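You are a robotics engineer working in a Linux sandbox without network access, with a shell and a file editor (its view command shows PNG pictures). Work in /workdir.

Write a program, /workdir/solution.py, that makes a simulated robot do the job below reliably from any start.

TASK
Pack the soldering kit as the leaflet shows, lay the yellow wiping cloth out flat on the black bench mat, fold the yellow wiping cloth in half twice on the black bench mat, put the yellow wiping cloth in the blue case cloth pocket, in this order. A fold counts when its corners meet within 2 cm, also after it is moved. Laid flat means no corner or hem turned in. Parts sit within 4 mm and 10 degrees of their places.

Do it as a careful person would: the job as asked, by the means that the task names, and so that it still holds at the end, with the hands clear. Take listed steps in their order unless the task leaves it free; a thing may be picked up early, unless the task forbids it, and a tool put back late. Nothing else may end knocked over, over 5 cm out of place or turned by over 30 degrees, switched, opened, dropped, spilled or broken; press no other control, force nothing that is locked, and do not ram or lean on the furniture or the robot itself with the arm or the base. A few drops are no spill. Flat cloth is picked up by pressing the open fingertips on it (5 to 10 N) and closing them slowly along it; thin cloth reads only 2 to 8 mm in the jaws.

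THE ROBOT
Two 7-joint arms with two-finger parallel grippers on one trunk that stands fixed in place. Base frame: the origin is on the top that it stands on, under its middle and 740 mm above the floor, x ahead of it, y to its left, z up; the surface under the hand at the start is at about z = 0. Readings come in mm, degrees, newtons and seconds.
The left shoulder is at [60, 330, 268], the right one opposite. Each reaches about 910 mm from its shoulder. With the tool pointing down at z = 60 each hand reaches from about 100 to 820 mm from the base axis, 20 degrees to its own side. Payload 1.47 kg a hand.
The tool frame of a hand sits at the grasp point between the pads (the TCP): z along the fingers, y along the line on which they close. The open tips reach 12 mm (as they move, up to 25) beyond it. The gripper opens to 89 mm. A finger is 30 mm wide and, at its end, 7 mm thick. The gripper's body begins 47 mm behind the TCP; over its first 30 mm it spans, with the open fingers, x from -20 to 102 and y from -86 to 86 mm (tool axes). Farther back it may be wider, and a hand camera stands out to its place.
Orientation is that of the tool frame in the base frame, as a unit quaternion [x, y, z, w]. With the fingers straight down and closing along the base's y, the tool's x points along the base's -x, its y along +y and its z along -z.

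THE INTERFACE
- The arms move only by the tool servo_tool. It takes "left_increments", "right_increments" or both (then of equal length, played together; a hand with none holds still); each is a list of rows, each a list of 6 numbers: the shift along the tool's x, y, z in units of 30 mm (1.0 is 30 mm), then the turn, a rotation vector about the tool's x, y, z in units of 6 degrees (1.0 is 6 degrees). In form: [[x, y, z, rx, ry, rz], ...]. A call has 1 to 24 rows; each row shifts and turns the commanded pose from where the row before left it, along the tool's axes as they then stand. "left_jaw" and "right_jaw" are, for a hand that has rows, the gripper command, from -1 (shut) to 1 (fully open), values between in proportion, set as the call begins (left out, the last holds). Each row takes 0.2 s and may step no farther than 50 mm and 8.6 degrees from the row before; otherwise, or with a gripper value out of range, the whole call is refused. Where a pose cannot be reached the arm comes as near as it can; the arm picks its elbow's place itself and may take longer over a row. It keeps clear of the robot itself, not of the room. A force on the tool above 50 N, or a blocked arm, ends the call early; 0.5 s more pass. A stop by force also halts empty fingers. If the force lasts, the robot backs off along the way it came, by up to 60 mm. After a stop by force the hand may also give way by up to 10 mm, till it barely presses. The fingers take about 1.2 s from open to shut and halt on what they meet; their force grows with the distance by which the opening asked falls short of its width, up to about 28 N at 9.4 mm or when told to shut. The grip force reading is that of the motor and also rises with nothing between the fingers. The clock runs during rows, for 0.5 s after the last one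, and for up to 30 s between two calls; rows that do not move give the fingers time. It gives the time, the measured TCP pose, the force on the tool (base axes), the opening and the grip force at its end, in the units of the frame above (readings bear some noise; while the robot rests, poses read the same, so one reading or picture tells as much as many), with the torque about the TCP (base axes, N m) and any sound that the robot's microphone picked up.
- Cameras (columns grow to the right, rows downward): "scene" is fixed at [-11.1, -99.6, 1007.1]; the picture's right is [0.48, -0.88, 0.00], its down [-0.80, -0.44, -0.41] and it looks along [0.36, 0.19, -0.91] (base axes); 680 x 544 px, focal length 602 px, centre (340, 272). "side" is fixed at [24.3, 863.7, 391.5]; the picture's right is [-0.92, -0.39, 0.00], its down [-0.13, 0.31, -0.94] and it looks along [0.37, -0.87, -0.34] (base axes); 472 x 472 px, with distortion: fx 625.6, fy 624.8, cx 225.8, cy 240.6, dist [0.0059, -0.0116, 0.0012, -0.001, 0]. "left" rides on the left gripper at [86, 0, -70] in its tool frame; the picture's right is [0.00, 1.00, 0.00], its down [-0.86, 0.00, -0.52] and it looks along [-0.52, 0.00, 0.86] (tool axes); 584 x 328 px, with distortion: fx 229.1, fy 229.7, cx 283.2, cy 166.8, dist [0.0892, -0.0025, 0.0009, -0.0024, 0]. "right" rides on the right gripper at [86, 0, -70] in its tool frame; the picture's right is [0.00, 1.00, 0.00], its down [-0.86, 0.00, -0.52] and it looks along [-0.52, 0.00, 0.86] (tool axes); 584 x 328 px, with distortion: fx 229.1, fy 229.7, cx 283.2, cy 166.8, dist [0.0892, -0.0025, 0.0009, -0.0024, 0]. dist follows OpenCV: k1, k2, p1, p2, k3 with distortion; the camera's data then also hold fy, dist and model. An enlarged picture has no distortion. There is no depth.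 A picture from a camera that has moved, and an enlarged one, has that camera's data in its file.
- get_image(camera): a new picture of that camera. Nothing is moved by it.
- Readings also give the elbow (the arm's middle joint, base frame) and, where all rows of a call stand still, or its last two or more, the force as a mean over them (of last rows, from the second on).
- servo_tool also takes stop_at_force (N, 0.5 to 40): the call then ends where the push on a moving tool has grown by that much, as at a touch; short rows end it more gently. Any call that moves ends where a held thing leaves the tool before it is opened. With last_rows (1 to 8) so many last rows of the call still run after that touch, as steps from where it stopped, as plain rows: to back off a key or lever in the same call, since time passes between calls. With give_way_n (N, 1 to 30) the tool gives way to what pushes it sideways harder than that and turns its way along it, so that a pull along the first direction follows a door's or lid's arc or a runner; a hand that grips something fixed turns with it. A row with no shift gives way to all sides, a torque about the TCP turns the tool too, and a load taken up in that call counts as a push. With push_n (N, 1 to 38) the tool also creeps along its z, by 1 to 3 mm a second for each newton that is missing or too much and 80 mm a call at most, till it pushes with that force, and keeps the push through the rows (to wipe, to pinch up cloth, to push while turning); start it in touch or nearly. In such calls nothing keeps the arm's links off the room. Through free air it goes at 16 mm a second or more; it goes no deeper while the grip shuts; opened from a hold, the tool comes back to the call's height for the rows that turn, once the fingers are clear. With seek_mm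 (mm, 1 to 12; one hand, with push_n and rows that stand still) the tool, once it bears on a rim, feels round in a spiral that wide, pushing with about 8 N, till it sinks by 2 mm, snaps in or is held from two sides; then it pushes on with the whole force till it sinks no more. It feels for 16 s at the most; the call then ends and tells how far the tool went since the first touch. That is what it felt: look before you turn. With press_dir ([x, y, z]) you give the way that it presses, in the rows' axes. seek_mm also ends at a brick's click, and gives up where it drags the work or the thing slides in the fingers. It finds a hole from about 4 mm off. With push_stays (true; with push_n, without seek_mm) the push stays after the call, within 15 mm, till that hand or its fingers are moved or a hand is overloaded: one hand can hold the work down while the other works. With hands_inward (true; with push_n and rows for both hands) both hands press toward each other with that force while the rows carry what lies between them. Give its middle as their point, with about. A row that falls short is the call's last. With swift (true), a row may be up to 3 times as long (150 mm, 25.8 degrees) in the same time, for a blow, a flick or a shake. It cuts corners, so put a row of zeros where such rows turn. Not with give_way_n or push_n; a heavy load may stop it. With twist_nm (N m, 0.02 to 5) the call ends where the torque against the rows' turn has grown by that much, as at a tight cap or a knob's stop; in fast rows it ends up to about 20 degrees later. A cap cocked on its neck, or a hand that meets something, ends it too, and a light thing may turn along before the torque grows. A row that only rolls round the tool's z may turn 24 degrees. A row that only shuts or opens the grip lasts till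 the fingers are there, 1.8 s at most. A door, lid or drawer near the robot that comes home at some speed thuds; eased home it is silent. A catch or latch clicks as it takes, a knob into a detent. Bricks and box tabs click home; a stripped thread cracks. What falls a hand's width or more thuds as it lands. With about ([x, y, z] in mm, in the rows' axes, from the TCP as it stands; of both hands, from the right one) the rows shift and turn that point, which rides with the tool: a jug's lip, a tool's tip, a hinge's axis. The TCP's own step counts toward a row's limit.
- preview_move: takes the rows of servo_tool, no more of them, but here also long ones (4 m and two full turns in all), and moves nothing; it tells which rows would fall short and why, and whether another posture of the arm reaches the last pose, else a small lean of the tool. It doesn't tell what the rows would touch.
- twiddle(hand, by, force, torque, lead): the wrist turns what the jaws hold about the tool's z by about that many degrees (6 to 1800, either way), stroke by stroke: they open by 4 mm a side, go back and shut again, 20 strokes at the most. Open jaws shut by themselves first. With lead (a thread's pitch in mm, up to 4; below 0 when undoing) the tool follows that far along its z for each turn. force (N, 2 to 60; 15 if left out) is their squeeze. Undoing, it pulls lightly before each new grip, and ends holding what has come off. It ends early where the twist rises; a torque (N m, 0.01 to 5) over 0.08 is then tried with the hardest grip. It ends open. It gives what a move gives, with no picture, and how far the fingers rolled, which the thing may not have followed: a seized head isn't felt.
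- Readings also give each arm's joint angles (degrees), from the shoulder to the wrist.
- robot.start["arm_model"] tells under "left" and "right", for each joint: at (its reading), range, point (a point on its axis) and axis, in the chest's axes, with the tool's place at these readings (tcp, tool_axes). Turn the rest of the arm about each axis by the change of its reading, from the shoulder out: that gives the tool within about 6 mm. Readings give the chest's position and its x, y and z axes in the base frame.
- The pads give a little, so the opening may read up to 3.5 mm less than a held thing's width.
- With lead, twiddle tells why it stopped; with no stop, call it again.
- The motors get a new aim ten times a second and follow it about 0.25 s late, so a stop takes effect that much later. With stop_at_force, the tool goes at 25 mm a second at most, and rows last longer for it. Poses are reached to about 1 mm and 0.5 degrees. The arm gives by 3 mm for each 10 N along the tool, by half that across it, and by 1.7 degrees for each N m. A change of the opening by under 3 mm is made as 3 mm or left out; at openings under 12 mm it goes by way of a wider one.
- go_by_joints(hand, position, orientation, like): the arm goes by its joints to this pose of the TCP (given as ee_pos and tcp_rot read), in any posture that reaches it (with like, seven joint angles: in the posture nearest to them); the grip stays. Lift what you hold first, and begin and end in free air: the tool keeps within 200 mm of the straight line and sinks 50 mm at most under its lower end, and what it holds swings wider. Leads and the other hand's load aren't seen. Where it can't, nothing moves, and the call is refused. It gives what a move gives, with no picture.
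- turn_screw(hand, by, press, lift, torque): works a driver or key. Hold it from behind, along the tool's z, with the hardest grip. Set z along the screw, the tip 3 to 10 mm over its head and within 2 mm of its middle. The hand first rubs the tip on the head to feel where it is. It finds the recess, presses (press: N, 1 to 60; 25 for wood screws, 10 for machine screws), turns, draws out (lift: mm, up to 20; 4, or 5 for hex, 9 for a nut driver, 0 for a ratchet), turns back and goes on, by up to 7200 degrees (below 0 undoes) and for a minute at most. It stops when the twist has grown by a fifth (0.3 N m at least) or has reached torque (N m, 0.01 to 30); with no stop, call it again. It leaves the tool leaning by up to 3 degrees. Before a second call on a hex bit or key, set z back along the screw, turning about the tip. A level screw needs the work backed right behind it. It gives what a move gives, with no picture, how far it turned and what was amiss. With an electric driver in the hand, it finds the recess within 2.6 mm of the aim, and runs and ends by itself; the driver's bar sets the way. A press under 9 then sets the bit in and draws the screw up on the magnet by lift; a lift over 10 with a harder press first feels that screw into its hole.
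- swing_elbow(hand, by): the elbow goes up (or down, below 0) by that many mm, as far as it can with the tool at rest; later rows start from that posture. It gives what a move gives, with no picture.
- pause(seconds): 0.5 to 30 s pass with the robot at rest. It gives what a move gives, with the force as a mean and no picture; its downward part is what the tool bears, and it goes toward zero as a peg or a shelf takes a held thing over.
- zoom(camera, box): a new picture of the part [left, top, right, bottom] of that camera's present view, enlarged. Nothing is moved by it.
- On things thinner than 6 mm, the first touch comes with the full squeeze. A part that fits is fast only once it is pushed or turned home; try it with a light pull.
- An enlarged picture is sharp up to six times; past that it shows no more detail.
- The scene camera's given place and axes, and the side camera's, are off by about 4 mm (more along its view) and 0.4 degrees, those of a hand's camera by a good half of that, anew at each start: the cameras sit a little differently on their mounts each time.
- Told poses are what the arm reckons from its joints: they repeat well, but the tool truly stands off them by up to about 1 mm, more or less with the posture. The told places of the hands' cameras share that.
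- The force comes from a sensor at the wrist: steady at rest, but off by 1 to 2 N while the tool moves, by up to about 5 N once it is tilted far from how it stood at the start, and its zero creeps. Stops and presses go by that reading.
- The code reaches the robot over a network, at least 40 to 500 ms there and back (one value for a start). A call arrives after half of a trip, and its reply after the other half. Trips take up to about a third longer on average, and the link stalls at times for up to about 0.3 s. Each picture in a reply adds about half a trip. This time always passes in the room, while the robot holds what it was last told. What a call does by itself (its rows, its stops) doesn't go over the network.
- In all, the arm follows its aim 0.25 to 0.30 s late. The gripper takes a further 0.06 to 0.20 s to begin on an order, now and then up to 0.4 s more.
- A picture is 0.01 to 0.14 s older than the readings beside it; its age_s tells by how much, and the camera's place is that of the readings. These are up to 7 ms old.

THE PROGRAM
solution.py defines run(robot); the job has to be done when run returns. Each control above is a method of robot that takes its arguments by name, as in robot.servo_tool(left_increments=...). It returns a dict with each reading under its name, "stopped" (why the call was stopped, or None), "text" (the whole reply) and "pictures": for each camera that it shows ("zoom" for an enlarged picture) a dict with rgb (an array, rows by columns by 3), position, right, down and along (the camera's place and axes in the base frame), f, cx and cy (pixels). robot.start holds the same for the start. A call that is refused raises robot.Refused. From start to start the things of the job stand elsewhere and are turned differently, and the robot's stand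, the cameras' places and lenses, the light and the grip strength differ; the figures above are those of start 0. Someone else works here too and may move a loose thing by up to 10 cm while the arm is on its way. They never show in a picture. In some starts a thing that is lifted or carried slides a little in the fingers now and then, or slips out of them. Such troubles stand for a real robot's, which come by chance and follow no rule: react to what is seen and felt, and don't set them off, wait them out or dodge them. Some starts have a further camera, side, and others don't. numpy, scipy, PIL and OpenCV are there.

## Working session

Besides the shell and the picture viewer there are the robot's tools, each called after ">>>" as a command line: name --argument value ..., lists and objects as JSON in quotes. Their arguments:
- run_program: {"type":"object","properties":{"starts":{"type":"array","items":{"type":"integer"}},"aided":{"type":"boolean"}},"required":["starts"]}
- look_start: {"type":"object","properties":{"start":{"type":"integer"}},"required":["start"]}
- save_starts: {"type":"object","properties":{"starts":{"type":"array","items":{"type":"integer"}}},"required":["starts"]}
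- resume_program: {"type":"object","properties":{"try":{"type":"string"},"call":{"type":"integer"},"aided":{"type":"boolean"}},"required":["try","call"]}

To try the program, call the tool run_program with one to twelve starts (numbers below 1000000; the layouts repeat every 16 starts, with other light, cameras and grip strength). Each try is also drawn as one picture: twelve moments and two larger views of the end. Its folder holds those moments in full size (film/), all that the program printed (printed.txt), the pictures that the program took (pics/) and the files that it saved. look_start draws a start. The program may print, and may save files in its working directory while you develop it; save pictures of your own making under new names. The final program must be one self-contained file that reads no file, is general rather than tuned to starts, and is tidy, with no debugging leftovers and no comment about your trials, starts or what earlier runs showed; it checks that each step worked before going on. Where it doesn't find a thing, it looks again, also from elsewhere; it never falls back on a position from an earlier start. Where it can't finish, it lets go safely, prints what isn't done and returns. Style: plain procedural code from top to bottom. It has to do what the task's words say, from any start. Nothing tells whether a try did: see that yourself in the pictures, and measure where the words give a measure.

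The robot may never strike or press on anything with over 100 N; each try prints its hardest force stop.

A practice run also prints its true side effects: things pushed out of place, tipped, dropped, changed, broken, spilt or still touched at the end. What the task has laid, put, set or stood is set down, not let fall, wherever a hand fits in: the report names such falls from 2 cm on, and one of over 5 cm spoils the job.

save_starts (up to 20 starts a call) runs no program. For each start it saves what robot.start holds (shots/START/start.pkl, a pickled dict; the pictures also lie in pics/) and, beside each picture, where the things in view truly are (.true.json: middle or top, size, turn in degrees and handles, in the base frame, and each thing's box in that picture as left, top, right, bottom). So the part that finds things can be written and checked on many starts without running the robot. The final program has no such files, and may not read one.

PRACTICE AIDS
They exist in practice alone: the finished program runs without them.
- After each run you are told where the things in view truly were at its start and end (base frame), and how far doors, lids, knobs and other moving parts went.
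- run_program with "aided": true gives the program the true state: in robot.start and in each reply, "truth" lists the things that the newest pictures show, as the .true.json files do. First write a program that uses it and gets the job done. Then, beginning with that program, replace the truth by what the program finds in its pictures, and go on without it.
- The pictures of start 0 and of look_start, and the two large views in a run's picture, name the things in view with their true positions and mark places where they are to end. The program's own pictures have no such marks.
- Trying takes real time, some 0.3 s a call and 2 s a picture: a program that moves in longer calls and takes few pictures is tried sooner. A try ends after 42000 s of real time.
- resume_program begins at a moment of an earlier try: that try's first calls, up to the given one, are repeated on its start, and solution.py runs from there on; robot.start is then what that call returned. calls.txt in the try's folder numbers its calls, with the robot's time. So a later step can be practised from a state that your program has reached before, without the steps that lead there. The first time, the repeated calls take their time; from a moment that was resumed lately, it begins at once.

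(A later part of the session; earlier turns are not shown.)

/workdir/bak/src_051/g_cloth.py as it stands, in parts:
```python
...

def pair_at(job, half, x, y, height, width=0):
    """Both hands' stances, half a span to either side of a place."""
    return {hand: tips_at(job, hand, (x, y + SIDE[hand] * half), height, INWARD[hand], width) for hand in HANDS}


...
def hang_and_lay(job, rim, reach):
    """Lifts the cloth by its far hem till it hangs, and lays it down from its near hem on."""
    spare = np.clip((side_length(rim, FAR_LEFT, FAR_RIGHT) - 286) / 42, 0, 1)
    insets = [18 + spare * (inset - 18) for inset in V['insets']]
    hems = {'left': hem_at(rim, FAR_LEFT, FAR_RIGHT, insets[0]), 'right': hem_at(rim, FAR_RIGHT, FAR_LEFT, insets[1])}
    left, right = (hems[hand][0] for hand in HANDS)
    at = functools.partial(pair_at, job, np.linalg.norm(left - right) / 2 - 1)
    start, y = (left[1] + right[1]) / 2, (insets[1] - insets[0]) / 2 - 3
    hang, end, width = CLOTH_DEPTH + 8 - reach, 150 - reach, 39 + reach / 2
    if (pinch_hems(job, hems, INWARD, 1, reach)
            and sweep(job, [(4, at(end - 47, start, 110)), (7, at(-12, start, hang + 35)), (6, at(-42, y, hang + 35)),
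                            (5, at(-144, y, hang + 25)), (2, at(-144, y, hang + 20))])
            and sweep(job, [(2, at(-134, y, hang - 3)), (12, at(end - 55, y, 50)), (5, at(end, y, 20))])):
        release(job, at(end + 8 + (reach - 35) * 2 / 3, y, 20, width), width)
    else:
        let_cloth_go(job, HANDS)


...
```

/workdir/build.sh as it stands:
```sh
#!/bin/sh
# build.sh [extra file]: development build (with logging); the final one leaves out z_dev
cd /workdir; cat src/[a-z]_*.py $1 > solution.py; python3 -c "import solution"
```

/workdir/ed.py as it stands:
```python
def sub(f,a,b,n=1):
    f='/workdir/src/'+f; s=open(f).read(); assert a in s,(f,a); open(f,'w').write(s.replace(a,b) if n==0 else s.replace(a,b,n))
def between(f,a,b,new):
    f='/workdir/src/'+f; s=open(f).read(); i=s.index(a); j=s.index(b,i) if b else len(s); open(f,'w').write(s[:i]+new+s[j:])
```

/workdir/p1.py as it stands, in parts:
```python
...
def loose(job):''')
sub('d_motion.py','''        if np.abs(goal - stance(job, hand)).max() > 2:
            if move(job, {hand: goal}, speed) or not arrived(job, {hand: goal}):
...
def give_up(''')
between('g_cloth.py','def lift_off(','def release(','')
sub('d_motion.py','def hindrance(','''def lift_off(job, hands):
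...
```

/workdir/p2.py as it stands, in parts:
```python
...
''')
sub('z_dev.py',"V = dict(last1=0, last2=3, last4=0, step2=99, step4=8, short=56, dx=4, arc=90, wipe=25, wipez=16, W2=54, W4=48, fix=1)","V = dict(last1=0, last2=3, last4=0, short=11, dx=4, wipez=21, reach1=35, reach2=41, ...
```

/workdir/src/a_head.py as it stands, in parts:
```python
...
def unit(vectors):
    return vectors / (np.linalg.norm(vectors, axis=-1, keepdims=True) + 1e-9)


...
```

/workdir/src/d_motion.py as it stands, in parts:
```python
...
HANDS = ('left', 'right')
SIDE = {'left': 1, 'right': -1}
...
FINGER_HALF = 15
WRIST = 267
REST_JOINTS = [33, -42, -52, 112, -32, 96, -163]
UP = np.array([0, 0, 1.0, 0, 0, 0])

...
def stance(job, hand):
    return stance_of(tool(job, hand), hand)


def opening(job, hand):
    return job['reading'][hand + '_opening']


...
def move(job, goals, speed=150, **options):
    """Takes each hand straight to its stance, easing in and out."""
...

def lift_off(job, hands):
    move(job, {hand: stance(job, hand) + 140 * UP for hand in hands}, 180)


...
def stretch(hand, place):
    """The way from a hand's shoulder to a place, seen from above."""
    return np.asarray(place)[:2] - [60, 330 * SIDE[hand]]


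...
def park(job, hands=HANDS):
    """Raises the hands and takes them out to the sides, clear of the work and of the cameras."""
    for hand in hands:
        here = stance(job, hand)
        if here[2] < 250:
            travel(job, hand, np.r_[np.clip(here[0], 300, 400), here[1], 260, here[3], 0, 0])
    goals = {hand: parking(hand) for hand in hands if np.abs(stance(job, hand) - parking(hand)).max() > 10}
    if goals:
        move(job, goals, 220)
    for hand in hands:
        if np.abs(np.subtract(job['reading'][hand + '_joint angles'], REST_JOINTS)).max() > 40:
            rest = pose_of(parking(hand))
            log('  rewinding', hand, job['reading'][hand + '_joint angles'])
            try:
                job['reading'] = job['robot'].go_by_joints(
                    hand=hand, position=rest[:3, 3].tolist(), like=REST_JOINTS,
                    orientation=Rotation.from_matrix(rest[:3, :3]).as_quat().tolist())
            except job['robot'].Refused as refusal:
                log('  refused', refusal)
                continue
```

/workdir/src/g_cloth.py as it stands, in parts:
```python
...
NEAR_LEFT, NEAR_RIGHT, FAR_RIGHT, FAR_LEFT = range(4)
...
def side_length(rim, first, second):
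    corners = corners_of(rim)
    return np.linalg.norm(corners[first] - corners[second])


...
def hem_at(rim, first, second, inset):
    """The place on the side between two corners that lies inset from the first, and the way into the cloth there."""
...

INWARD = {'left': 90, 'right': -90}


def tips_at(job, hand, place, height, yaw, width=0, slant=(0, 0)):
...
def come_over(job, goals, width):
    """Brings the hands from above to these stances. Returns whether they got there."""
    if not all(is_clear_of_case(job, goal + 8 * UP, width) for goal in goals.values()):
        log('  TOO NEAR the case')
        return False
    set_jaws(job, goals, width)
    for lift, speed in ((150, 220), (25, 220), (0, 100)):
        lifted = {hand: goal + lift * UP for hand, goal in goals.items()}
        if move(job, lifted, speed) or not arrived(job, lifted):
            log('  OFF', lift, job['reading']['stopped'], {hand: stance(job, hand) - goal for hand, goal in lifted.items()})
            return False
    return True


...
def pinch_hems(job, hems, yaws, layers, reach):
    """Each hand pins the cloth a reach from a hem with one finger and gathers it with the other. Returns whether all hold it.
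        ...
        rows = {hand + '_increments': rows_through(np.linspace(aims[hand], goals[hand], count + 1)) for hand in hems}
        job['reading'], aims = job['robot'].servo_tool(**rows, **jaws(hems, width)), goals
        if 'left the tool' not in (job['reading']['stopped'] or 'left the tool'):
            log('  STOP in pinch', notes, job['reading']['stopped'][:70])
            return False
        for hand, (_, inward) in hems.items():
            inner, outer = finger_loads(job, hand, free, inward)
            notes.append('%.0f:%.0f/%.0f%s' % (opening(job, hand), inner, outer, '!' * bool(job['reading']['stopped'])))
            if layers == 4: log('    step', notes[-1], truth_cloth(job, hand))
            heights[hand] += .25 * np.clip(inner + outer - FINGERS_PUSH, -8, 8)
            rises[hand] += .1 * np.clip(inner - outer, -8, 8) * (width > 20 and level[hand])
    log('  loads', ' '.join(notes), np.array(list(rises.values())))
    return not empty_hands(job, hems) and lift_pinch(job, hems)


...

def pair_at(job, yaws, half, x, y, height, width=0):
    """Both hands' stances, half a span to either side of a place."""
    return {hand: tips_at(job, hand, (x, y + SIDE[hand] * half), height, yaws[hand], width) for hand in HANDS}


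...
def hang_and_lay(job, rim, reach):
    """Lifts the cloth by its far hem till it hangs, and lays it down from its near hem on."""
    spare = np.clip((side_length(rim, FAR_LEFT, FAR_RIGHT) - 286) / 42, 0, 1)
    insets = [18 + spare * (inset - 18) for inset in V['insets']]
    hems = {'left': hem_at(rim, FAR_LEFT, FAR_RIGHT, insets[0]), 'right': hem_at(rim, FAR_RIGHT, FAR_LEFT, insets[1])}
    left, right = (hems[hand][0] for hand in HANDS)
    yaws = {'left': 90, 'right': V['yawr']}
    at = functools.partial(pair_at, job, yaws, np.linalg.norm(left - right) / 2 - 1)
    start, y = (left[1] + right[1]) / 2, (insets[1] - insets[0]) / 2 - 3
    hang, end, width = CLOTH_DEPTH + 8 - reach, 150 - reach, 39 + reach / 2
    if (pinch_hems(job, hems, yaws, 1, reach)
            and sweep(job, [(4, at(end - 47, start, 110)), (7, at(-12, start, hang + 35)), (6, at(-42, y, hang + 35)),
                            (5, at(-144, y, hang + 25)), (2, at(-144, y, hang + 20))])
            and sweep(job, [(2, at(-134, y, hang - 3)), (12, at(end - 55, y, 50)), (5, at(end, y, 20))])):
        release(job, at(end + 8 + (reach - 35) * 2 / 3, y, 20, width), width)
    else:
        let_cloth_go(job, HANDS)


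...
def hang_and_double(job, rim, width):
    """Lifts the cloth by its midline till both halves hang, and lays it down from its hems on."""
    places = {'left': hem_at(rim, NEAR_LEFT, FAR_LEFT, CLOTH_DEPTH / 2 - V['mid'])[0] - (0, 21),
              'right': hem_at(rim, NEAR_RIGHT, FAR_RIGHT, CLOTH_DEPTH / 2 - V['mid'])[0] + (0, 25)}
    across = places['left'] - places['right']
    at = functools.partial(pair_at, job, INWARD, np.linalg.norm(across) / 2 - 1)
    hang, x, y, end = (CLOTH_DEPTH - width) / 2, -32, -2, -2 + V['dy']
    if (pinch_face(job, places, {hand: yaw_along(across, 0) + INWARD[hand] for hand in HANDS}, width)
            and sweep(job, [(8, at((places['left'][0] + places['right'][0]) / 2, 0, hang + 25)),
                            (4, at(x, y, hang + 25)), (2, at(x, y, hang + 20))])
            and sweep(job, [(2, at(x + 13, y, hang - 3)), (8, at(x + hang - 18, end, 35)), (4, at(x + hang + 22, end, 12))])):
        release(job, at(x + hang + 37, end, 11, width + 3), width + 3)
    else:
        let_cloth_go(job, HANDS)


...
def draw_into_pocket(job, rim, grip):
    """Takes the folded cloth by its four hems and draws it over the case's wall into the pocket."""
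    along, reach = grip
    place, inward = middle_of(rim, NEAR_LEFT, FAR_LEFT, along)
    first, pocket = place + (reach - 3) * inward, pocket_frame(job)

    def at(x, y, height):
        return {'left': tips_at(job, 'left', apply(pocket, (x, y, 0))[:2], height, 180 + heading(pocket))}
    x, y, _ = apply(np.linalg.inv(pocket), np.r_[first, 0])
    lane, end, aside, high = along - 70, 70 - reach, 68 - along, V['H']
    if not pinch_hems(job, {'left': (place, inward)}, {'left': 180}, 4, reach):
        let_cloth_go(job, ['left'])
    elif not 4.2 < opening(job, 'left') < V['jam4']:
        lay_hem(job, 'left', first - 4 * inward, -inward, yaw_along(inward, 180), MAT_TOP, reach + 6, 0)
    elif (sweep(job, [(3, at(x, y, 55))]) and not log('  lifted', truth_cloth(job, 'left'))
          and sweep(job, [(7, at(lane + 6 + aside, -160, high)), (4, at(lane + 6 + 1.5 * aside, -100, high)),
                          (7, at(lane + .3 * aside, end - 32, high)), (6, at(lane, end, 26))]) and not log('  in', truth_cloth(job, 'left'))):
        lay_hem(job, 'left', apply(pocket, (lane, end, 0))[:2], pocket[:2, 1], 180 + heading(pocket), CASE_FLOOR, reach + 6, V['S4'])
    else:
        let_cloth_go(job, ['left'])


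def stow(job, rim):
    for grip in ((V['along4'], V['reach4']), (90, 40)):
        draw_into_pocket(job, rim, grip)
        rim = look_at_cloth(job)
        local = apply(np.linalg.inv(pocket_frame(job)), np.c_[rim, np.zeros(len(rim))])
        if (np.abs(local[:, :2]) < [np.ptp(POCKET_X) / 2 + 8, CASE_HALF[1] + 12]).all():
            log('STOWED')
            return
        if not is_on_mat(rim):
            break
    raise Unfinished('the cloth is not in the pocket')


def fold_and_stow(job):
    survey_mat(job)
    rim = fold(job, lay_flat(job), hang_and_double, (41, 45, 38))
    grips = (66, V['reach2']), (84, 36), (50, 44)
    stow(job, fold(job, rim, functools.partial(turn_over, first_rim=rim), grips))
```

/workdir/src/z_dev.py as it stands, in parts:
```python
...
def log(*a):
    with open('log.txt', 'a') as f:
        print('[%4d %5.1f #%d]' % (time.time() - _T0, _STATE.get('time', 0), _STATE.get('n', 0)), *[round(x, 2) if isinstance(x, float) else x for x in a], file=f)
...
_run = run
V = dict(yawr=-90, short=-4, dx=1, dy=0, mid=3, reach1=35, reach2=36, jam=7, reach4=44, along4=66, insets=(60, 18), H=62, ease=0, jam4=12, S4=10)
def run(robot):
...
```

```bash
cd /workdir && python3 - <<'E'
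from ed import *
# reach-aware lifting, tighter rest posture
sub('d_motion.py','''def lift_off(job, hands):
    move(job, {hand: stance(job, hand) + 140 * UP for hand in hands}, 180)
''','''def raised(hand, each, lift):
    """A stance lifted, and drawn toward the shoulder if the arm would be too short for it."""
    way = stretch(hand, each)
    return each + np.r_[-unit(way) * max(0, np.linalg.norm(way) - REACH + .45 * lift), lift, 0, 0, 0]


def lift_off(job, hands):
    move(job, {hand: raised(hand, stance(job, hand), 140) for hand in hands}, 180)
''')
sub('d_motion.py',"WRIST = 267\n","WRIST = 267\nREACH = 730\n")
sub('d_motion.py',"np.r_[np.clip(here[0], 300, 400), here[1], 260, here[3], 0, 0])","np.r_[np.clip(here[0], 300, 400), SIDE[hand] * max(SIDE[hand] * here[1], -230), 260, here[3], 0, 0])")
sub('d_motion.py',"REST_JOINTS)).max() > 40:","REST_JOINTS)).max() > 15:")
sub('g_cloth.py',"lifted = {hand: goal + lift * UP for","lifted = {hand: raised(hand, goal, lift) for")
# lay flat: equal insets, inward cameras
between('g_cloth.py',"    spare = np.clip(","    left, right = (hems",'''    inset = np.clip((side_length(rim, FAR_LEFT, FAR_RIGHT) - HANDS_APART) / 2, 18, 46)
    hems = {'left': hem_at(rim, FAR_LEFT, FAR_RIGHT, inset), 'right': hem_at(rim, FAR_RIGHT, FAR_LEFT, inset)}
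''')
sub('g_cloth.py',"INWARD = {'left': 90, 'right': -90}\n","INWARD = {'left': 90, 'right': -90}\nHANDS_APART = 245\n")
sub('g_cloth.py',"""    yaws = {'left': 90, 'right': V['yawr']}
    at = functools.partial(pair_at, job, yaws, np""","""    at = functools.partial(pair_at, job, np""")
sub('g_cloth.py',"pinch_hems(job, hems, yaws, 1, reach)","pinch_hems(job, hems, INWARD, 1, reach)")
sub('g_cloth.py',"pair_at, job, INWARD, np","pair_at, job, np")
sub('g_cloth.py',"def pair_at(job, yaws, half,","def pair_at(job, half,")
sub('g_cloth.py',"height, yaws[hand], width) for hand in HANDS}","height, INWARD[hand], width) for hand in HANDS}")
sub('g_cloth.py',"(left[1] + right[1]) / 2, (insets[1] - insets[0]) / 2 - 3","(left[1] + right[1]) / 2, -3")
sub('g_cloth.py',"-32, -2, -2 + V['dy']","-32, 3, -9")
sub('g_cloth.py',"elif not 4.2 < opening(job, 'left') < V['jam4']:","elif not 2.9 < opening(job, 'left') < V['jam4']:")
sub('g_cloth.py',"grips = (66, V['reach2']), (84, 36), (50, 44)","grips = (V['along2'], V['reach2']), (V['along2'], 38), (V['along2'] - 8, 52)")
sub('g_cloth.py',"((V['along4'], V['reach4']), (90, 40))","((V['along4'], V['reach4']), (60, 52))")
sub('g_cloth.py',"if layers == 4: log('    step'","if layers == 4 and width < 22: log('    step'")
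sub('z_dev.py',"yawr=-90, short=-4,","along2=84, short=6,")
sub('z_dev.py',"reach2=36,","reach2=45,")
sub('z_dev.py',"jam4=12","jam4=14")
E
cat > /tmp/e.py <<'E'
VARIANTS = [dict(along2=a, reach2=b, along4=c, reach4=d) for a, b, c, d in [
    (100, 45, 52, 42), (86, 45, 44, 42), (100, 40, 52, 48), (86, 40, 44, 48),
    (100, 45, 60, 42), (86, 45, 52, 48), (100, 40, 60, 48), (92, 40, 52, 42),
    (100, 45, 44, 48), (92, 45, 44, 42), (108, 45, 60, 42), (92, 40, 52, 48)]]
E
./build.sh /tmp/e.py && python3 mock.py 11 2>&1 | tail -2; python3 -c "print([3072+16*k+l for k,l in enumerate([11,13,14,2,5,3,15,8,1,4,6,12])], 3072//16%12)"
```

```text
Not done: the cloth is not in the pocket
11 ok, sim 535
[3083, 3101, 3118, 3122, 3141, 3155, 3183, 3192, 3201, 3220, 3238, 3260] 0
```

>>> run_program --starts '[3083,3101,3118,3122,3141,3155,3183,3192,3201,3220,3238,3260]' --aided true

```text
start 3083: the program ran to its end; ended at 672 s after 407 calls; force stops 0; side effects: none; picture: runs/054_start3083/film.png
truly, at the start (base frame, mm): orange gas can middle [417.0, -236.0, 55.0], turned -126.0 degrees; heat gel bottle middle [177.0, -150.0, 40.0], turned 168.0 degrees; red fitting brush middle [275.0, -120.0, 13.0], turned -89.0 degrees; blue fitting brush middle [278.0, -178.0, 13.0], turned -83.0 degrees; small flux tin middle [385.0, -162.0, 18.0], turned 90.0 degrees; green solder reel middle [430.0, -90.0, 23.0], turned 159.0 degrees; red tape spool middle [346.0, -257.0, 14.0], turned 71.0 degrees; brown abrasive block middle [208.0, -238.0, 15.0], turned 170.0 degrees; small olive box middle [268.0, -49.0, 16.0], turned -135.0 degrees; yellow wiping cloth middle [309.0, -421.0, 6.0], its own corners [[175.0, -348.0, 3.0], [168.0, -527.0, 1.0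], [441.0, -554.0, 1.0], [446.0, -319.0, 4.0]], 64% lying open; black bench mat top [323.0, -200.0, 2.0], turned 90.0 degrees; blue case cloth pocket top [431.0, 130.0, 4.0], turned 90.0 degrees; yellow pipe tail middle [363.0, -586.0, 49.0], turned 90.0 degrees; blue pipe tail middle [311.0, -586.0, 49.0], turned 90.0 degrees; soldering kit leaflet middle [595.0, -210.0, 133.0], turned -90.0 degrees; red pipe tail middle [259.0, -586.0, 49.0], turned 90.0 degrees
truly, at the end (base frame, mm): orange gas can middle [314.0, 203.0, 57.0], turned -127.0 degrees; heat gel bottle middle [314.0, 143.0, 42.0], turned 170.0 degrees; red fitting brush middle [315.0, 91.0, 64.0], turned -179.0 degrees; blue fitting brush middle [315.0, 48.0, 64.0], turned -179.0 degrees; small flux tin middle [253.0, 200.0, 20.0], turned 89.0 degrees; green solder reel middle [254.0, 127.0, 25.0], turned 159.0 degrees; red tape spool middle [252.0, 57.0, 16.0], turned 75.0 degrees; brown abrasive block middle [197.0, 177.0, 17.0], turned 89.0 degrees; small olive box middle [196.0, 75.0, 18.0], turned -90.0 degrees; yellow wiping cloth middle [433.0, 97.0, 16.0], its own corners [[364.0, 188.0, 14.0], [442.0, 154.0, 33.0], [455.0, 94.0, 17.0], [342.0, 62.0, 45.0]], 30% lying open; black bench mat top [323.0, -200.0, 2.0], turned 90.0 degrees; blue case cloth pocket top [431.0, 130.0, 4.0], turned 90.0 degrees; pressure reducer leaflet middle [468.0, 605.0, 133.0], turned -90.0 degrees; blue pipe tail middle [311.0, -586.0, 49.0], turned 90.0 degrees; yellow pipe tail middle [363.0, -586.0, 49.0], turned 90.0 degrees; red pipe tail middle [259.0, -586.0, 49.0], turned 90.0 degrees
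Not done: the cloth is not in the pocket

start 3101: the program ran to its end; ended at 684 s after 406 calls; force stops 0; side effects: none; picture: runs/054_start3101/film.png
truly, at the start (base frame, mm): orange gas can middle [250.0, 136.0, 55.0], turned -14.0 degrees; heat gel bottle middle [410.0, 126.0, 40.0], turned 23.0 degrees; red fitting brush middle [288.0, 69.0, 13.0], turned -90.0 degrees; blue fitting brush middle [286.0, -3.0, 13.0], turned -90.0 degrees; small flux tin middle [402.0, 56.0, 18.0], turned -2.0 degrees; green solder reel middle [356.0, -70.0, 23.0], turned 85.0 degrees; red tape spool middle [154.0, 45.0, 14.0], turned 54.0 degrees; brown abrasive block middle [247.0, -91.0, 15.0], turned -33.0 degrees; small olive box middle [165.0, 146.0, 16.0], turned -16.0 degrees; yellow wiping cloth middle [339.0, -221.0, 10.0], its own corners [[207.0, -139.0, 3.0], [196.0, -319.0, 1.0], [468.0, -352.0, 1.0], [479.0, -119.0, 3.0]], 64% lying open; black bench mat top [323.0, 0.0, 2.0], turned 90.0 degrees; blue case cloth pocket top [431.0, 330.0, 4.0], turned 90.0 degrees; soldering kit leaflet middle [595.0, -10.0, 133.0], turned -90.0 degrees; blue soldering case middle [345.0, 330.0, 19.0], turned -90.0 degrees; yellow pipe tail middle [363.0, -386.0, 49.0], turned 90.0 degrees; blue pipe tail middle [311.0, -386.0, 49.0], turned 90.0 degrees
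truly, at the end (base frame, mm): orange gas can middle [315.0, 405.0, 57.0], turned -19.0 degrees; heat gel bottle middle [315.0, 345.0, 42.0], turned 23.0 degrees; red fitting brush middle [315.0, 293.0, 64.0], turned -160.0 degrees; blue fitting brush middle [314.0, 248.0, 64.0], turned 179.0 degrees; small flux tin middle [253.0, 399.0, 20.0], turned -4.0 degrees; green solder reel middle [253.0, 326.0, 25.0], turned 84.0 degrees; red tape spool middle [252.0, 257.0, 16.0], turned 68.0 degrees; brown abrasive block middle [196.0, 379.0, 17.0], turned -90.0 degrees; small olive box middle [196.0, 275.0, 18.0], turned -91.0 degrees; yellow wiping cloth middle [425.0, 315.0, 9.0], its own corners [[362.0, 398.0, 10.0], [358.0, 388.0, 16.0], [360.0, 385.0, 17.0], [364.0, 398.0, 5.0]], 26% lying open; black bench mat top [323.0, 0.0, 2.0], turned 90.0 degrees; blue case cloth pocket top [431.0, 330.0, 4.0], turned 90.0 degrees; manifold leaflet middle [509.0, -670.0, 133.0], turned -90.0 degrees; new cartridge middle [205.0, 665.0, 30.0], turned 90.0 degrees; blue pipe tail middle [311.0, -386.0, 49.0], turned 90.0 degrees; pressure reducer leaflet middle [469.0, 805.0, 133.0], turned -90.0 degrees

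start 3118: the program ran to its end; ended at 931 s after 480 calls; force stops 1, the hardest at 50 N; side effects: none; picture: runs/054_start3118/film.png
truly, at the start (base frame, mm): orange gas can middle [407.0, 72.0, 55.0], turned -15.0 degrees; heat gel bottle middle [372.0, 142.0, 40.0], turned 36.0 degrees; red fitting brush middle [303.0, 54.0, 13.0], turned -81.0 degrees; blue fitting brush middle [368.0, -4.0, 13.0], turned -90.0 degrees; small flux tin middle [161.0, 74.0, 18.0], turned 126.0 degrees; green solder reel middle [298.0, 134.0, 23.0], turned 163.0 degrees; red tape spool middle [263.0, -79.0, 14.0], turned -82.0 degrees; brown abrasive block middle [201.0, -99.0, 15.0], turned -98.0 degrees; small olive box middle [215.0, 148.0, 16.0], turned -6.0 degrees; yellow wiping cloth middle [335.0, -220.0, 10.0], its own corners [[215.0, -136.0, 16.0], [192.0, -320.0, 1.0], [464.0, -350.0, 1.0], [475.0, -121.0, 3.0]], 64% lying open; black bench mat top [322.0, 0.0, 2.0], turned 90.0 degrees; blue case cloth pocket top [431.0, 330.0, 4.0], turned 90.0 degrees; yellow pipe tail middle [363.0, -386.0, 49.0], turned 90.0 degrees; soldering kit leaflet middle [595.0, -10.0, 133.0], turned -90.0 degrees; blue pipe tail middle [311.0, -386.0, 49.0], turned 90.0 degrees; blue soldering case middle [345.0, 330.0, 19.0], turned -90.0 degrees
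truly, at the end (base frame, mm): orange gas can middle [314.0, 404.0, 57.0], turned -16.0 degrees; heat gel bottle middle [315.0, 343.0, 42.0], turned 36.0 degrees; red fitting brush middle [315.0, 291.0, 64.0], turned 177.0 degrees; blue fitting brush middle [314.0, 248.0, 64.0], turned 178.0 degrees; small flux tin middle [253.0, 401.0, 20.0], turned 127.0 degrees; green solder reel middle [253.0, 326.0, 25.0], turned 163.0 degrees; red tape spool middle [252.0, 257.0, 16.0], turned -78.0 degrees; brown abrasive block middle [195.0, 379.0, 17.0], turned -91.0 degrees; small olive box middle [196.0, 275.0, 18.0], turned -90.0 degrees; yellow wiping cloth middle [424.0, 311.0, 10.0], its own corners [[358.0, 393.0, 24.0], [374.0, 389.0, 30.0], [472.0, 336.0, 23.0], [362.0, 396.0, 5.0]], 26% lying open; black bench mat top [322.0, 0.0, 2.0], turned 90.0 degrees; blue case cloth pocket top [431.0, 330.0, 4.0], turned 90.0 degrees; manifold leaflet middle [509.0, -670.0, 133.0], turned -90.0 degrees; new cartridge middle [205.0, 665.0, 30.0], turned 90.0 degrees; blue pipe tail middle [311.0, -386.0, 49.0], turned 90.0 degrees; push-fit stop end middle [182.0, -606.0, 15.0], turned 90.0 degrees

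start 3122: the program ran to its end; ended at 719 s after 734 calls; force stops 0; side effects: none; picture: runs/054_start3122/film.png
truly, at the start (base frame, mm): orange gas can middle [353.0, -46.0, 55.0], turned 63.0 degrees; heat gel bottle middle [300.0, 157.0, 40.0], turned 151.0 degrees; red fitting brush middle [269.0, 68.0, 13.0], turned -103.0 degrees; blue fitting brush middle [240.0, -13.0, 13.0], turned -92.0 degrees; small flux tin middle [386.0, 68.0, 18.0], turned -91.0 degrees; green solder reel middle [393.0, 159.0, 23.0], turned 167.0 degrees; red tape spool middle [424.0, -3.0, 14.0], turned -36.0 degrees; brown abrasive block middle [174.0, -62.0, 15.0], turned -7.0 degrees; small olive box middle [197.0, 145.0, 16.0], turned -27.0 degrees; yellow wiping cloth middle [309.0, -221.0, 6.0], its own corners [[175.0, -148.0, 3.0], [168.0, -327.0, 1.0], [441.0, -354.0, 1.0], [446.0, -119.0, 4.0]], 64% lying open; black bench mat top [322.0, 0.0, 2.0], turned 90.0 degrees; blue case cloth pocket top [431.0, 330.0, 4.0], turned 90.0 degrees; soldering kit leaflet middle [595.0, -10.0, 133.0], turned -90.0 degrees; yellow pipe tail middle [363.0, -386.0, 49.0], turned 90.0 degrees; blue soldering case middle [345.0, 330.0, 19.0], turned -90.0 degrees; blue pipe tail middle [311.0, -386.0, 49.0], turned 90.0 degrees
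truly, at the end (base frame, mm): orange gas can middle [314.0, 405.0, 57.0], turned 65.0 degrees; heat gel bottle middle [314.0, 343.0, 42.0], turned 150.0 degrees; red fitting brush middle [314.0, 291.0, 64.0], turned 180.0 degrees; blue fitting brush middle [316.0, 248.0, 64.0], turned 176.0 degrees; small flux tin middle [251.0, 400.0, 20.0], turned -92.0 degrees; green solder reel middle [252.0, 327.0, 25.0], turned 169.0 degrees; red tape spool middle [253.0, 258.0, 16.0], turned -37.0 degrees; brown abrasive block middle [195.0, 377.0, 17.0], turned -91.0 degrees; small olive box middle [195.0, 275.0, 18.0], turned -90.0 degrees; yellow wiping cloth middle [309.0, -221.0, 6.0], its own corners [[175.0, -148.0, 3.0], [168.0, -327.0, 1.0], [441.0, -354.0, 1.0], [446.0, -119.0, 4.0]], 64% lying open; black bench mat top [322.0, 0.0, 2.0], turned 90.0 degrees; blue case cloth pocket top [431.0, 330.0, 4.0], turned 90.0 degrees; manifold leaflet middle [509.0, -670.0, 133.0], turned -90.0 degrees; pressure reducer leaflet middle [468.0, 805.0, 133.0], turned -90.0 degrees; push-fit stop end middle [194.0, -553.0, 15.0], turned 90.0 degrees; blue pipe tail middle [311.0, -386.0, 49.0], turned 90.0 degrees
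Not done: the abrasive block is not packed

start 3141: the program ran to its end; ended at 740 s after 425 calls; force stops 0; side effects: none; picture: runs/054_start3141/film.png
truly, at the start (base frame, mm): orange gas can middle [144.0, -132.0, 54.0], turned -35.0 degrees; heat gel bottle middle [379.0, -120.0, 40.0], turned -20.0 degrees; red fitting brush middle [277.0, -82.0, 13.0], turned -87.0 degrees; blue fitting brush middle [264.0, -140.0, 13.0], turned -89.0 degrees; small flux tin middle [361.0, -231.0, 18.0], turned -56.0 degrees; green solder reel middle [396.0, -12.0, 23.0], turned 59.0 degrees; red tape spool middle [308.0, -8.0, 14.0], turned 142.0 degrees; brown abrasive block middle [266.0, -235.0, 15.0], turned 95.0 degrees; small olive box middle [193.0, 25.0, 16.0], turned -14.0 degrees; yellow wiping cloth middle [296.0, -385.0, 9.0], its own corners [[164.0, -305.0, 3.0], [154.0, -486.0, 1.0], [426.0, -516.0, 1.0], [434.0, -282.0, 3.0]], 64% lying open; black bench mat top [323.0, -150.0, 2.0], turned 90.0 degrees; blue case cloth pocket top [431.0, 180.0, 4.0], turned 90.0 degrees; soldering kit leaflet middle [595.0, -160.0, 133.0], turned -90.0 degrees; yellow pipe tail middle [363.0, -536.0, 49.0], turned 90.0 degrees; blue pipe tail middle [311.0, -536.0, 49.0], turned 90.0 degrees; red pipe tail middle [259.0, -536.0, 49.0], turned 90.0 degrees
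truly, at the end (base frame, mm): orange gas can middle [314.0, 255.0, 57.0], turned -35.0 degrees; heat gel bottle middle [314.0, 193.0, 42.0], turned -20.0 degrees; red fitting brush middle [315.0, 141.0, 64.0], turned 179.0 degrees; blue fitting brush middle [315.0, 97.0, 64.0], turned 180.0 degrees; small flux tin middle [253.0, 249.0, 20.0], turned -57.0 degrees; green solder reel middle [252.0, 176.0, 25.0], turned 59.0 degrees; red tape spool middle [252.0, 107.0, 16.0], turned 155.0 degrees; brown abrasive block middle [197.0, 228.0, 17.0], turned 90.0 degrees; small olive box middle [196.0, 125.0, 18.0], turned -90.0 degrees; yellow wiping cloth middle [421.0, 165.0, 11.0], its own corners [[363.0, 252.0, 9.0], [355.0, 245.0, 10.0], [353.0, 235.0, 13.0], [372.0, 251.0, 5.0]], 25% lying open; black bench mat top [323.0, -150.0, 2.0], turned 90.0 degrees; blue case cloth pocket top [432.0, 180.0, 4.0], turned 90.0 degrees; pressure reducer leaflet middle [469.0, 655.0, 133.0], turned -90.0 degrees; blue pipe tail middle [311.0, -536.0, 49.0], turned 90.0 degrees; yellow pipe tail middle [363.0, -536.0, 49.0], turned 90.0 degrees; red pipe tail middle [259.0, -536.0, 49.0], turned 90.0 degrees

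start 3155: the program ran to its end; ended at 874 s after 545 calls; force stops 0; side effects: none; picture: runs/054_start3155/film.png
truly, at the start (base frame, mm): orange gas can middle [390.0, 125.0, 55.0], turned 40.0 degrees; heat gel bottle middle [376.0, 191.0, 40.0], turned 178.0 degrees; red fitting brush middle [274.0, 161.0, 13.0], turned -105.0 degrees; blue fitting brush middle [271.0, 101.0, 13.0], turned -94.0 degrees; small flux tin middle [361.0, 23.0, 18.0], turned -59.0 degrees; green solder reel middle [417.0, 264.0, 23.0], turned 90.0 degrees; red tape spool middle [172.0, 187.0, 14.0], turned -177.0 degrees; brown abrasive block middle [213.0, 31.0, 15.0], turned -50.0 degrees; small olive box middle [217.0, 251.0, 16.0], turned -154.0 degrees; yellow wiping cloth middle [256.0, -123.0, 10.0], its own corners [[124.0, -45.0, 1.0], [117.0, -227.0, 1.0], [390.0, -250.0, 1.0], [392.0, -16.0, 3.0]], 64% lying open; black bench mat top [323.0, 100.0, 2.0], turned 90.0 degrees; blue case cloth pocket top [431.0, 430.0, 4.0], turned 90.0 degrees; soldering kit leaflet middle [595.0, 90.0, 133.0], turned -90.0 degrees; blue soldering case middle [345.0, 430.0, 19.0], turned -90.0 degrees; yellow pipe tail middle [363.0, -286.0, 49.0], turned 90.0 degrees; blue pipe tail middle [311.0, -286.0, 49.0], turned 90.0 degrees
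truly, at the end (base frame, mm): orange gas can middle [314.0, 505.0, 57.0], turned 44.0 degrees; heat gel bottle middle [314.0, 443.0, 42.0], turned 178.0 degrees; red fitting brush middle [315.0, 391.0, 64.0], turned -179.0 degrees; blue fitting brush middle [315.0, 347.0, 64.0], turned -175.0 degrees; small flux tin middle [253.0, 501.0, 20.0], turned -59.0 degrees; green solder reel middle [253.0, 426.0, 25.0], turned 55.0 degrees; red tape spool middle [254.0, 357.0, 16.0], turned -117.0 degrees; brown abrasive block middle [196.0, 477.0, 17.0], turned -90.0 degrees; small olive box middle [197.0, 374.0, 18.0], turned -90.0 degrees; yellow wiping cloth middle [437.0, 411.0, 9.0], its own corners [[372.0, 496.0, 5.0], [362.0, 492.0, 14.0], [359.0, 473.0, 10.0], [405.0, 486.0, 5.0]], 26% lying open; black bench mat top [323.0, 100.0, 2.0], turned 90.0 degrees; blue case cloth pocket top [431.0, 430.0, 4.0], turned 90.0 degrees; manifold leaflet middle [509.0, -570.0, 133.0], turned -90.0 degrees; push-fit stop end middle [194.0, -559.0, 15.0], turned 90.0 degrees; yellow valve handle middle [188.0, -610.0, 10.0], turned -99.0 degrees; push-fit stop end middle [182.0, -506.0, 15.0], turned 90.0 degrees

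start 3183: the program ran to its end; ended at 677 s after 417 calls; force stops 0; side effects: none; picture: runs/054_start3183/film.png
truly, at the start (base frame, mm): orange gas can middle [439.0, -145.0, 55.0], turned 21.0 degrees; heat gel bottle middle [458.0, 14.0, 40.0], turned 153.0 degrees; red fitting brush middle [272.0, -26.0, 13.0], turned -97.0 degrees; blue fitting brush middle [237.0, -79.0, 13.0], turned -85.0 degrees; small flux tin middle [353.0, -159.0, 18.0], turned -89.0 degrees; green solder reel middle [388.0, -37.0, 23.0], turned -59.0 degrees; red tape spool middle [203.0, 37.0, 14.0], turned -10.0 degrees; brown abrasive block middle [301.0, 50.0, 15.0], turned -175.0 degrees; small olive box middle [260.0, -192.0, 16.0], turned -12.0 degrees; yellow wiping cloth middle [309.0, -321.0, 6.0], its own corners [[175.0, -248.0, 3.0], [168.0, -427.0, 1.0], [441.0, -454.0, 1.0], [446.0, -219.0, 4.0]], 64% lying open; black bench mat top [323.0, -100.0, 2.0], turned 90.0 degrees; blue case cloth pocket top [431.0, 230.0, 4.0], turned 90.0 degrees; soldering kit leaflet middle [595.0, -110.0, 133.0], turned -90.0 degrees; yellow pipe tail middle [363.0, -486.0, 49.0], turned 90.0 degrees; blue pipe tail middle [311.0, -486.0, 49.0], turned 90.0 degrees; red pipe tail middle [259.0, -486.0, 49.0], turned 90.0 degrees
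truly, at the end (base frame, mm): orange gas can middle [314.0, 305.0, 57.0], turned 21.0 degrees; heat gel bottle middle [314.0, 243.0, 42.0], turned 152.0 degrees; red fitting brush middle [315.0, 193.0, 64.0], turned 177.0 degrees; blue fitting brush middle [314.0, 147.0, 64.0], turned 177.0 degrees; small flux tin middle [253.0, 300.0, 20.0], turned -90.0 degrees; green solder reel middle [254.0, 226.0, 25.0], turned -60.0 degrees; red tape spool middle [254.0, 158.0, 16.0], turned 2.0 degrees; brown abrasive block middle [196.0, 277.0, 17.0], turned 89.0 degrees; small olive box middle [195.0, 175.0, 18.0], turned -90.0 degrees; yellow wiping cloth middle [430.0, 207.0, 10.0], its own corners [[364.0, 290.0, 11.0], [372.0, 288.0, 18.0], [375.0, 285.0, 21.0], [368.0, 290.0, 5.0]], 26% lying open; black bench mat top [323.0, -100.0, 2.0], turned 90.0 degrees; blue case cloth pocket top [431.0, 230.0, 4.0], turned 90.0 degrees; pressure reducer leaflet middle [468.0, 705.0, 133.0], turned -90.0 degrees; blue pipe tail middle [311.0, -486.0, 49.0], turned 90.0 degrees; yellow pipe tail middle [363.0, -486.0, 49.0], turned 90.0 degrees; red pipe tail middle [259.0, -486.0, 49.0], turned 90.0 degrees

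start 3192: the program ran to its end; ended at 685 s after 398 calls; force stops 0; side effects: none; picture: runs/054_start3192/film.png
truly, at the start (base frame, mm): orange gas can middle [393.0, 209.0, 55.0], turned 156.0 degrees; heat gel bottle middle [258.0, 232.0, 40.0], turned -124.0 degrees; red fitting brush middle [275.0, 175.0, 13.0], turned -90.0 degrees; blue fitting brush middle [278.0, 135.0, 13.0], turned -90.0 degrees; small flux tin middle [440.0, 27.0, 18.0], turned -74.0 degrees; green solder reel middle [411.0, 129.0, 23.0], turned -109.0 degrees; red tape spool middle [297.0, 6.0, 14.0], turned -52.0 degrees; brown abrasive block middle [185.0, 56.0, 15.0], turned 13.0 degrees; small olive box middle [153.0, 169.0, 16.0], turned -138.0 degrees; yellow wiping cloth middle [262.0, -131.0, 9.0], its own corners [[128.0, -57.0, 1.0], [123.0, -239.0, 1.0], [396.0, -259.0, 1.0], [395.0, -24.0, 3.0]], 63% lying open; black bench mat top [322.0, 100.0, 2.0], turned 90.0 degrees; blue case cloth pocket top [431.0, 430.0, 4.0], turned 90.0 degrees; blue soldering case middle [345.0, 430.0, 19.0], turned -90.0 degrees; soldering kit leaflet middle [595.0, 90.0, 133.0], turned -90.0 degrees; yellow pipe tail middle [363.0, -286.0, 49.0], turned 90.0 degrees; blue pipe tail middle [311.0, -286.0, 49.0], turned 90.0 degrees
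truly, at the end (base frame, mm): orange gas can middle [316.0, 504.0, 57.0], turned 157.0 degrees; heat gel bottle middle [314.0, 442.0, 42.0], turned -124.0 degrees; red fitting brush middle [315.0, 391.0, 64.0], turned 180.0 degrees; blue fitting brush middle [314.0, 347.0, 64.0], turned -158.0 degrees; small flux tin middle [252.0, 500.0, 20.0], turned -75.0 degrees; green solder reel middle [252.0, 427.0, 25.0], turned -109.0 degrees; red tape spool middle [253.0, 357.0, 16.0], turned -51.0 degrees; brown abrasive block middle [196.0, 478.0, 17.0], turned 89.0 degrees; small olive box middle [196.0, 375.0, 18.0], turned -89.0 degrees; yellow wiping cloth middle [422.0, 416.0, 10.0], its own corners [[359.0, 497.0, 5.0], [360.0, 495.0, 10.0], [362.0, 494.0, 18.0], [362.0, 494.0, 5.0]], 25% lying open; black bench mat top [322.0, 100.0, 2.0], turned 90.0 degrees; blue case cloth pocket top [431.0, 430.0, 4.0], turned 90.0 degrees; manifold leaflet middle [509.0, -570.0, 133.0], turned -90.0 degrees; yellow valve handle middle [188.0, -610.0, 10.0], turned -99.0 degrees; blue soldering case middle [345.0, 430.0, 19.0], turned -90.0 degrees; new cartridge middle [205.0, 765.0, 30.0], turned 90.0 degrees

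start 3201: the program ran to its end; ended at 692 s after 398 calls; force stops 0; side effects: none; picture: runs/054_start3201/film.png
truly, at the start (base frame, mm): orange gas can middle [440.0, -15.0, 55.0], turned 139.0 degrees; heat gel bottle middle [247.0, -41.0, 40.0], turned -171.0 degrees; red fitting brush middle [275.0, 75.0, 13.0], turned -90.0 degrees; blue fitting brush middle [287.0, 26.0, 13.0], turned -93.0 degrees; small flux tin middle [424.0, 115.0, 18.0], turned -41.0 degrees; green solder reel middle [227.0, 134.0, 23.0], turned 167.0 degrees; red tape spool middle [327.0, 139.0, 14.0], turned 10.0 degrees; brown abrasive block middle [147.0, 41.0, 15.0], turned 78.0 degrees; small olive box middle [148.0, 140.0, 16.0], turned -98.0 degrees; yellow wiping cloth middle [303.0, -231.0, 9.0], its own corners [[169.0, -156.0, 3.0], [162.0, -336.0, 1.0], [435.0, -362.0, 1.0], [440.0, -127.0, 3.0]], 64% lying open; black bench mat top [322.0, 0.0, 2.0], turned 90.0 degrees; blue case cloth pocket top [431.0, 330.0, 4.0], turned 90.0 degrees; soldering kit leaflet middle [595.0, -10.0, 133.0], turned -90.0 degrees; yellow pipe tail middle [363.0, -386.0, 49.0], turned 90.0 degrees; blue soldering case middle [345.0, 330.0, 19.0], turned -90.0 degrees; blue pipe tail middle [311.0, -386.0, 49.0], turned 90.0 degrees
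truly, at the end (base frame, mm): orange gas can middle [315.0, 404.0, 57.0], turned 136.0 degrees; heat gel bottle middle [314.0, 343.0, 42.0], turned -172.0 degrees; red fitting brush middle [314.0, 292.0, 64.0], turned 180.0 degrees; blue fitting brush middle [315.0, 247.0, 64.0], turned 177.0 degrees; small flux tin middle [253.0, 401.0, 20.0], turned -41.0 degrees; green solder reel middle [254.0, 326.0, 25.0], turned 167.0 degrees; red tape spool middle [254.0, 257.0, 16.0], turned 26.0 degrees; brown abrasive block middle [195.0, 378.0, 17.0], turned 90.0 degrees; small olive box middle [196.0, 276.0, 18.0], turned -90.0 degrees; yellow wiping cloth middle [428.0, 290.0, 18.0], its own corners [[366.0, 384.0, 12.0], [390.0, 383.0, 5.0], [479.0, 330.0, 24.0], [314.0, 220.0, 39.0]], 31% lying open; black bench mat top [322.0, 0.0, 2.0], turned 90.0 degrees; blue case cloth pocket top [431.0, 330.0, 4.0], turned 90.0 degrees; manifold leaflet middle [509.0, -670.0, 133.0], turned -90.0 degrees; new cartridge middle [205.0, 665.0, 30.0], turned 90.0 degrees; blue pipe tail middle [311.0, -386.0, 49.0], turned 90.0 degrees; yellow pipe tail middle [363.0, -386.0, 49.0], turned 90.0 degrees
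Not done: the cloth is not in the pocket

start 3220: the program ran to its end; ended at 742 s after 420 calls; force stops 1, the hardest at 54 N; side effects: none; picture: runs/054_start3220/film.png
truly, at the start (base frame, mm): orange gas can middle [437.0, 115.0, 55.0], turned 47.0 degrees; heat gel bottle middle [234.0, 137.0, 40.0], turned 13.0 degrees; red fitting brush middle [278.0, 68.0, 13.0], turned -98.0 degrees; blue fitting brush middle [273.0, 4.0, 13.0], turned -80.0 degrees; small flux tin middle [424.0, -73.0, 18.0], turned 137.0 degrees; green solder reel middle [349.0, 143.0, 23.0], turned -91.0 degrees; red tape spool middle [253.0, -90.0, 14.0], turned -122.0 degrees; brown abrasive block middle [158.0, 26.0, 15.0], turned -56.0 degrees; small olive box middle [383.0, 38.0, 16.0], turned 100.0 degrees; yellow wiping cloth middle [309.0, -221.0, 6.0], its own corners [[175.0, -148.0, 3.0], [168.0, -327.0, 1.0], [441.0, -354.0, 1.0], [446.0, -119.0, 4.0]], 64% lying open; black bench mat top [322.0, 0.0, 2.0], turned 90.0 degrees; blue case cloth pocket top [431.0, 330.0, 4.0], turned 90.0 degrees; yellow pipe tail middle [363.0, -386.0, 49.0], turned 90.0 degrees; blue pipe tail middle [311.0, -386.0, 49.0], turned 90.0 degrees; soldering kit leaflet middle [595.0, -10.0, 133.0], turned -90.0 degrees; red pipe tail middle [259.0, -386.0, 49.0], turned 90.0 degrees
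truly, at the end (base frame, mm): orange gas can middle [314.0, 405.0, 57.0], turned 46.0 degrees; heat gel bottle middle [315.0, 344.0, 42.0], turned 13.0 degrees; red fitting brush middle [314.0, 292.0, 64.0], turned 180.0 degrees; blue fitting brush middle [315.0, 247.0, 64.0], turned 180.0 degrees; small flux tin middle [253.0, 401.0, 20.0], turned 136.0 degrees; green solder reel middle [252.0, 327.0, 25.0], turned -91.0 degrees; red tape spool middle [252.0, 257.0, 16.0], turned -108.0 degrees; brown abrasive block middle [196.0, 379.0, 17.0], turned -90.0 degrees; small olive box middle [195.0, 276.0, 18.0], turned 90.0 degrees; yellow wiping cloth middle [436.0, 314.0, 11.0], its own corners [[355.0, 386.0, 18.0], [436.0, 337.0, 11.0], [460.0, 263.0, 17.0], [359.0, 391.0, 5.0]], 25% lying open; black bench mat top [322.0, 0.0, 2.0], turned 90.0 degrees; blue case cloth pocket top [431.0, 330.0, 4.0], turned 90.0 degrees; manifold leaflet middle [509.0, -670.0, 133.0], turned -90.0 degrees; new cartridge middle [205.0, 665.0, 30.0], turned 90.0 degrees; push-fit stop end middle [194.0, -553.0, 15.0], turned 90.0 degrees; blue pipe tail middle [311.0, -386.0, 49.0], turned 90.0 degrees

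start 3238: the program ran to its end; ended at 656 s after 401 calls; force stops 0; side effects: none; picture: runs/054_start3238/film.png
truly, at the start (base frame, mm): orange gas can middle [426.0, -42.0, 55.0], turned -14.0 degrees; heat gel bottle middle [400.0, 42.0, 40.0], turned 58.0 degrees; red fitting brush middle [299.0, 78.0, 13.0], turned -91.0 degrees; blue fitting brush middle [295.0, 28.0, 13.0], turned -90.0 degrees; small flux tin middle [338.0, -61.0, 18.0], turned -90.0 degrees; green solder reel middle [388.0, 146.0, 23.0], turned -134.0 degrees; red tape spool middle [233.0, -70.0, 14.0], turned 8.0 degrees; brown abrasive block middle [169.0, -12.0, 15.0], turned 106.0 degrees; small olive box middle [293.0, 140.0, 16.0], turned -148.0 degrees; yellow wiping cloth middle [309.0, -221.0, 6.0], its own corners [[175.0, -148.0, 3.0], [168.0, -327.0, 1.0], [441.0, -354.0, 1.0], [446.0, -119.0, 4.0]], 64% lying open; black bench mat top [322.0, 0.0, 2.0], turned 90.0 degrees; blue case cloth pocket top [431.0, 330.0, 4.0], turned 90.0 degrees; yellow pipe tail middle [363.0, -386.0, 49.0], turned 90.0 degrees; blue pipe tail middle [311.0, -386.0, 49.0], turned 90.0 degrees; soldering kit leaflet middle [595.0, -10.0, 133.0], turned -90.0 degrees; red pipe tail middle [259.0, -386.0, 49.0], turned 90.0 degrees
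truly, at the end (base frame, mm): orange gas can middle [315.0, 404.0, 57.0], turned -14.0 degrees; heat gel bottle middle [315.0, 343.0, 42.0], turned 59.0 degrees; red fitting brush middle [315.0, 293.0, 64.0], turned -178.0 degrees; blue fitting brush middle [315.0, 248.0, 64.0], turned -178.0 degrees; small flux tin middle [253.0, 399.0, 20.0], turned -90.0 degrees; green solder reel middle [251.0, 326.0, 25.0], turned -134.0 degrees; red tape spool middle [254.0, 258.0, 16.0], turned 10.0 degrees; brown abrasive block middle [196.0, 379.0, 17.0], turned 90.0 degrees; small olive box middle [197.0, 275.0, 18.0], turned -90.0 degrees; yellow wiping cloth middle [430.0, 317.0, 10.0], its own corners [[362.0, 404.0, 8.0], [436.0, 305.0, 14.0], [434.0, 290.0, 15.0], [370.0, 402.0, 5.0]], 25% lying open; black bench mat top [322.0, 0.0, 2.0], turned 90.0 degrees; blue case cloth pocket top [431.0, 330.0, 4.0], turned 90.0 degrees; manifold leaflet middle [509.0, -670.0, 133.0], turned -90.0 degrees; new cartridge middle [205.0, 665.0, 30.0], turned 90.0 degrees; push-fit stop end middle [194.0, -553.0, 15.0], turned 90.0 degrees; blue pipe tail middle [311.0, -386.0, 49.0], turned 90.0 degrees

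start 3260: the program ran to its end; ended at 841 s after 411 calls; force stops 0; side effects: none; picture: runs/054_start3260/film.png
truly, at the start (base frame, mm): orange gas can middle [455.0, -57.0, 55.0], turned 147.0 degrees; heat gel bottle middle [426.0, 22.0, 40.0], turned 18.0 degrees; red fitting brush middle [281.0, 63.0, 13.0], turned -71.0 degrees; blue fitting brush middle [280.0, 0.0, 13.0], turned -90.0 degrees; small flux tin middle [353.0, -80.0, 18.0], turned 10.0 degrees; green solder reel middle [382.0, 130.0, 23.0], turned -97.0 degrees; red tape spool middle [153.0, -70.0, 14.0], turned 13.0 degrees; brown abrasive block middle [244.0, -71.0, 15.0], turned 41.0 degrees; small olive box middle [214.0, 135.0, 16.0], turned -163.0 degrees; yellow wiping cloth middle [309.0, -221.0, 6.0], its own corners [[175.0, -148.0, 3.0], [168.0, -327.0, 1.0], [441.0, -354.0, 1.0], [446.0, -119.0, 4.0]], 64% lying open; black bench mat top [322.0, 0.0, 2.0], turned 90.0 degrees; blue case cloth pocket top [431.0, 330.0, 4.0], turned 90.0 degrees; soldering kit leaflet middle [595.0, -10.0, 133.0], turned -90.0 degrees; blue soldering case middle [345.0, 330.0, 19.0], turned -90.0 degrees; yellow pipe tail middle [363.0, -386.0, 49.0], turned 90.0 degrees; blue pipe tail middle [311.0, -386.0, 49.0], turned 90.0 degrees
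truly, at the end (base frame, mm): orange gas can middle [314.0, 404.0, 57.0], turned 147.0 degrees; heat gel bottle middle [315.0, 343.0, 42.0], turned 18.0 degrees; red fitting brush middle [315.0, 293.0, 64.0], turned -176.0 degrees; blue fitting brush middle [314.0, 248.0, 64.0], turned -179.0 degrees; small flux tin middle [252.0, 401.0, 20.0], turned 11.0 degrees; green solder reel middle [252.0, 326.0, 25.0], turned -98.0 degrees; red tape spool middle [252.0, 258.0, 16.0], turned 30.0 degrees; brown abrasive block middle [195.0, 379.0, 17.0], turned 90.0 degrees; small olive box middle [196.0, 276.0, 18.0], turned -90.0 degrees; yellow wiping cloth middle [416.0, 248.0, 20.0], its own corners [[409.0, 308.0, 6.0], [367.0, 383.0, 5.0], [371.0, 380.0, 12.0], [317.0, 127.0, 3.0]], 37% lying open; black bench mat top [322.0, 0.0, 2.0], turned 90.0 degrees; blue case cloth pocket top [431.0, 330.0, 4.0], turned 90.0 degrees; manifold leaflet middle [509.0, -670.0, 133.0], turned -90.0 degrees; new cartridge middle [205.0, 665.0, 30.0], turned 90.0 degrees; push-fit stop end middle [194.0, -553.0, 15.0], turned 90.0 degrees; blue pipe tail middle [311.0, -386.0, 49.0], turned 90.0 degrees
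Not done: the cloth is not in the pocket
```

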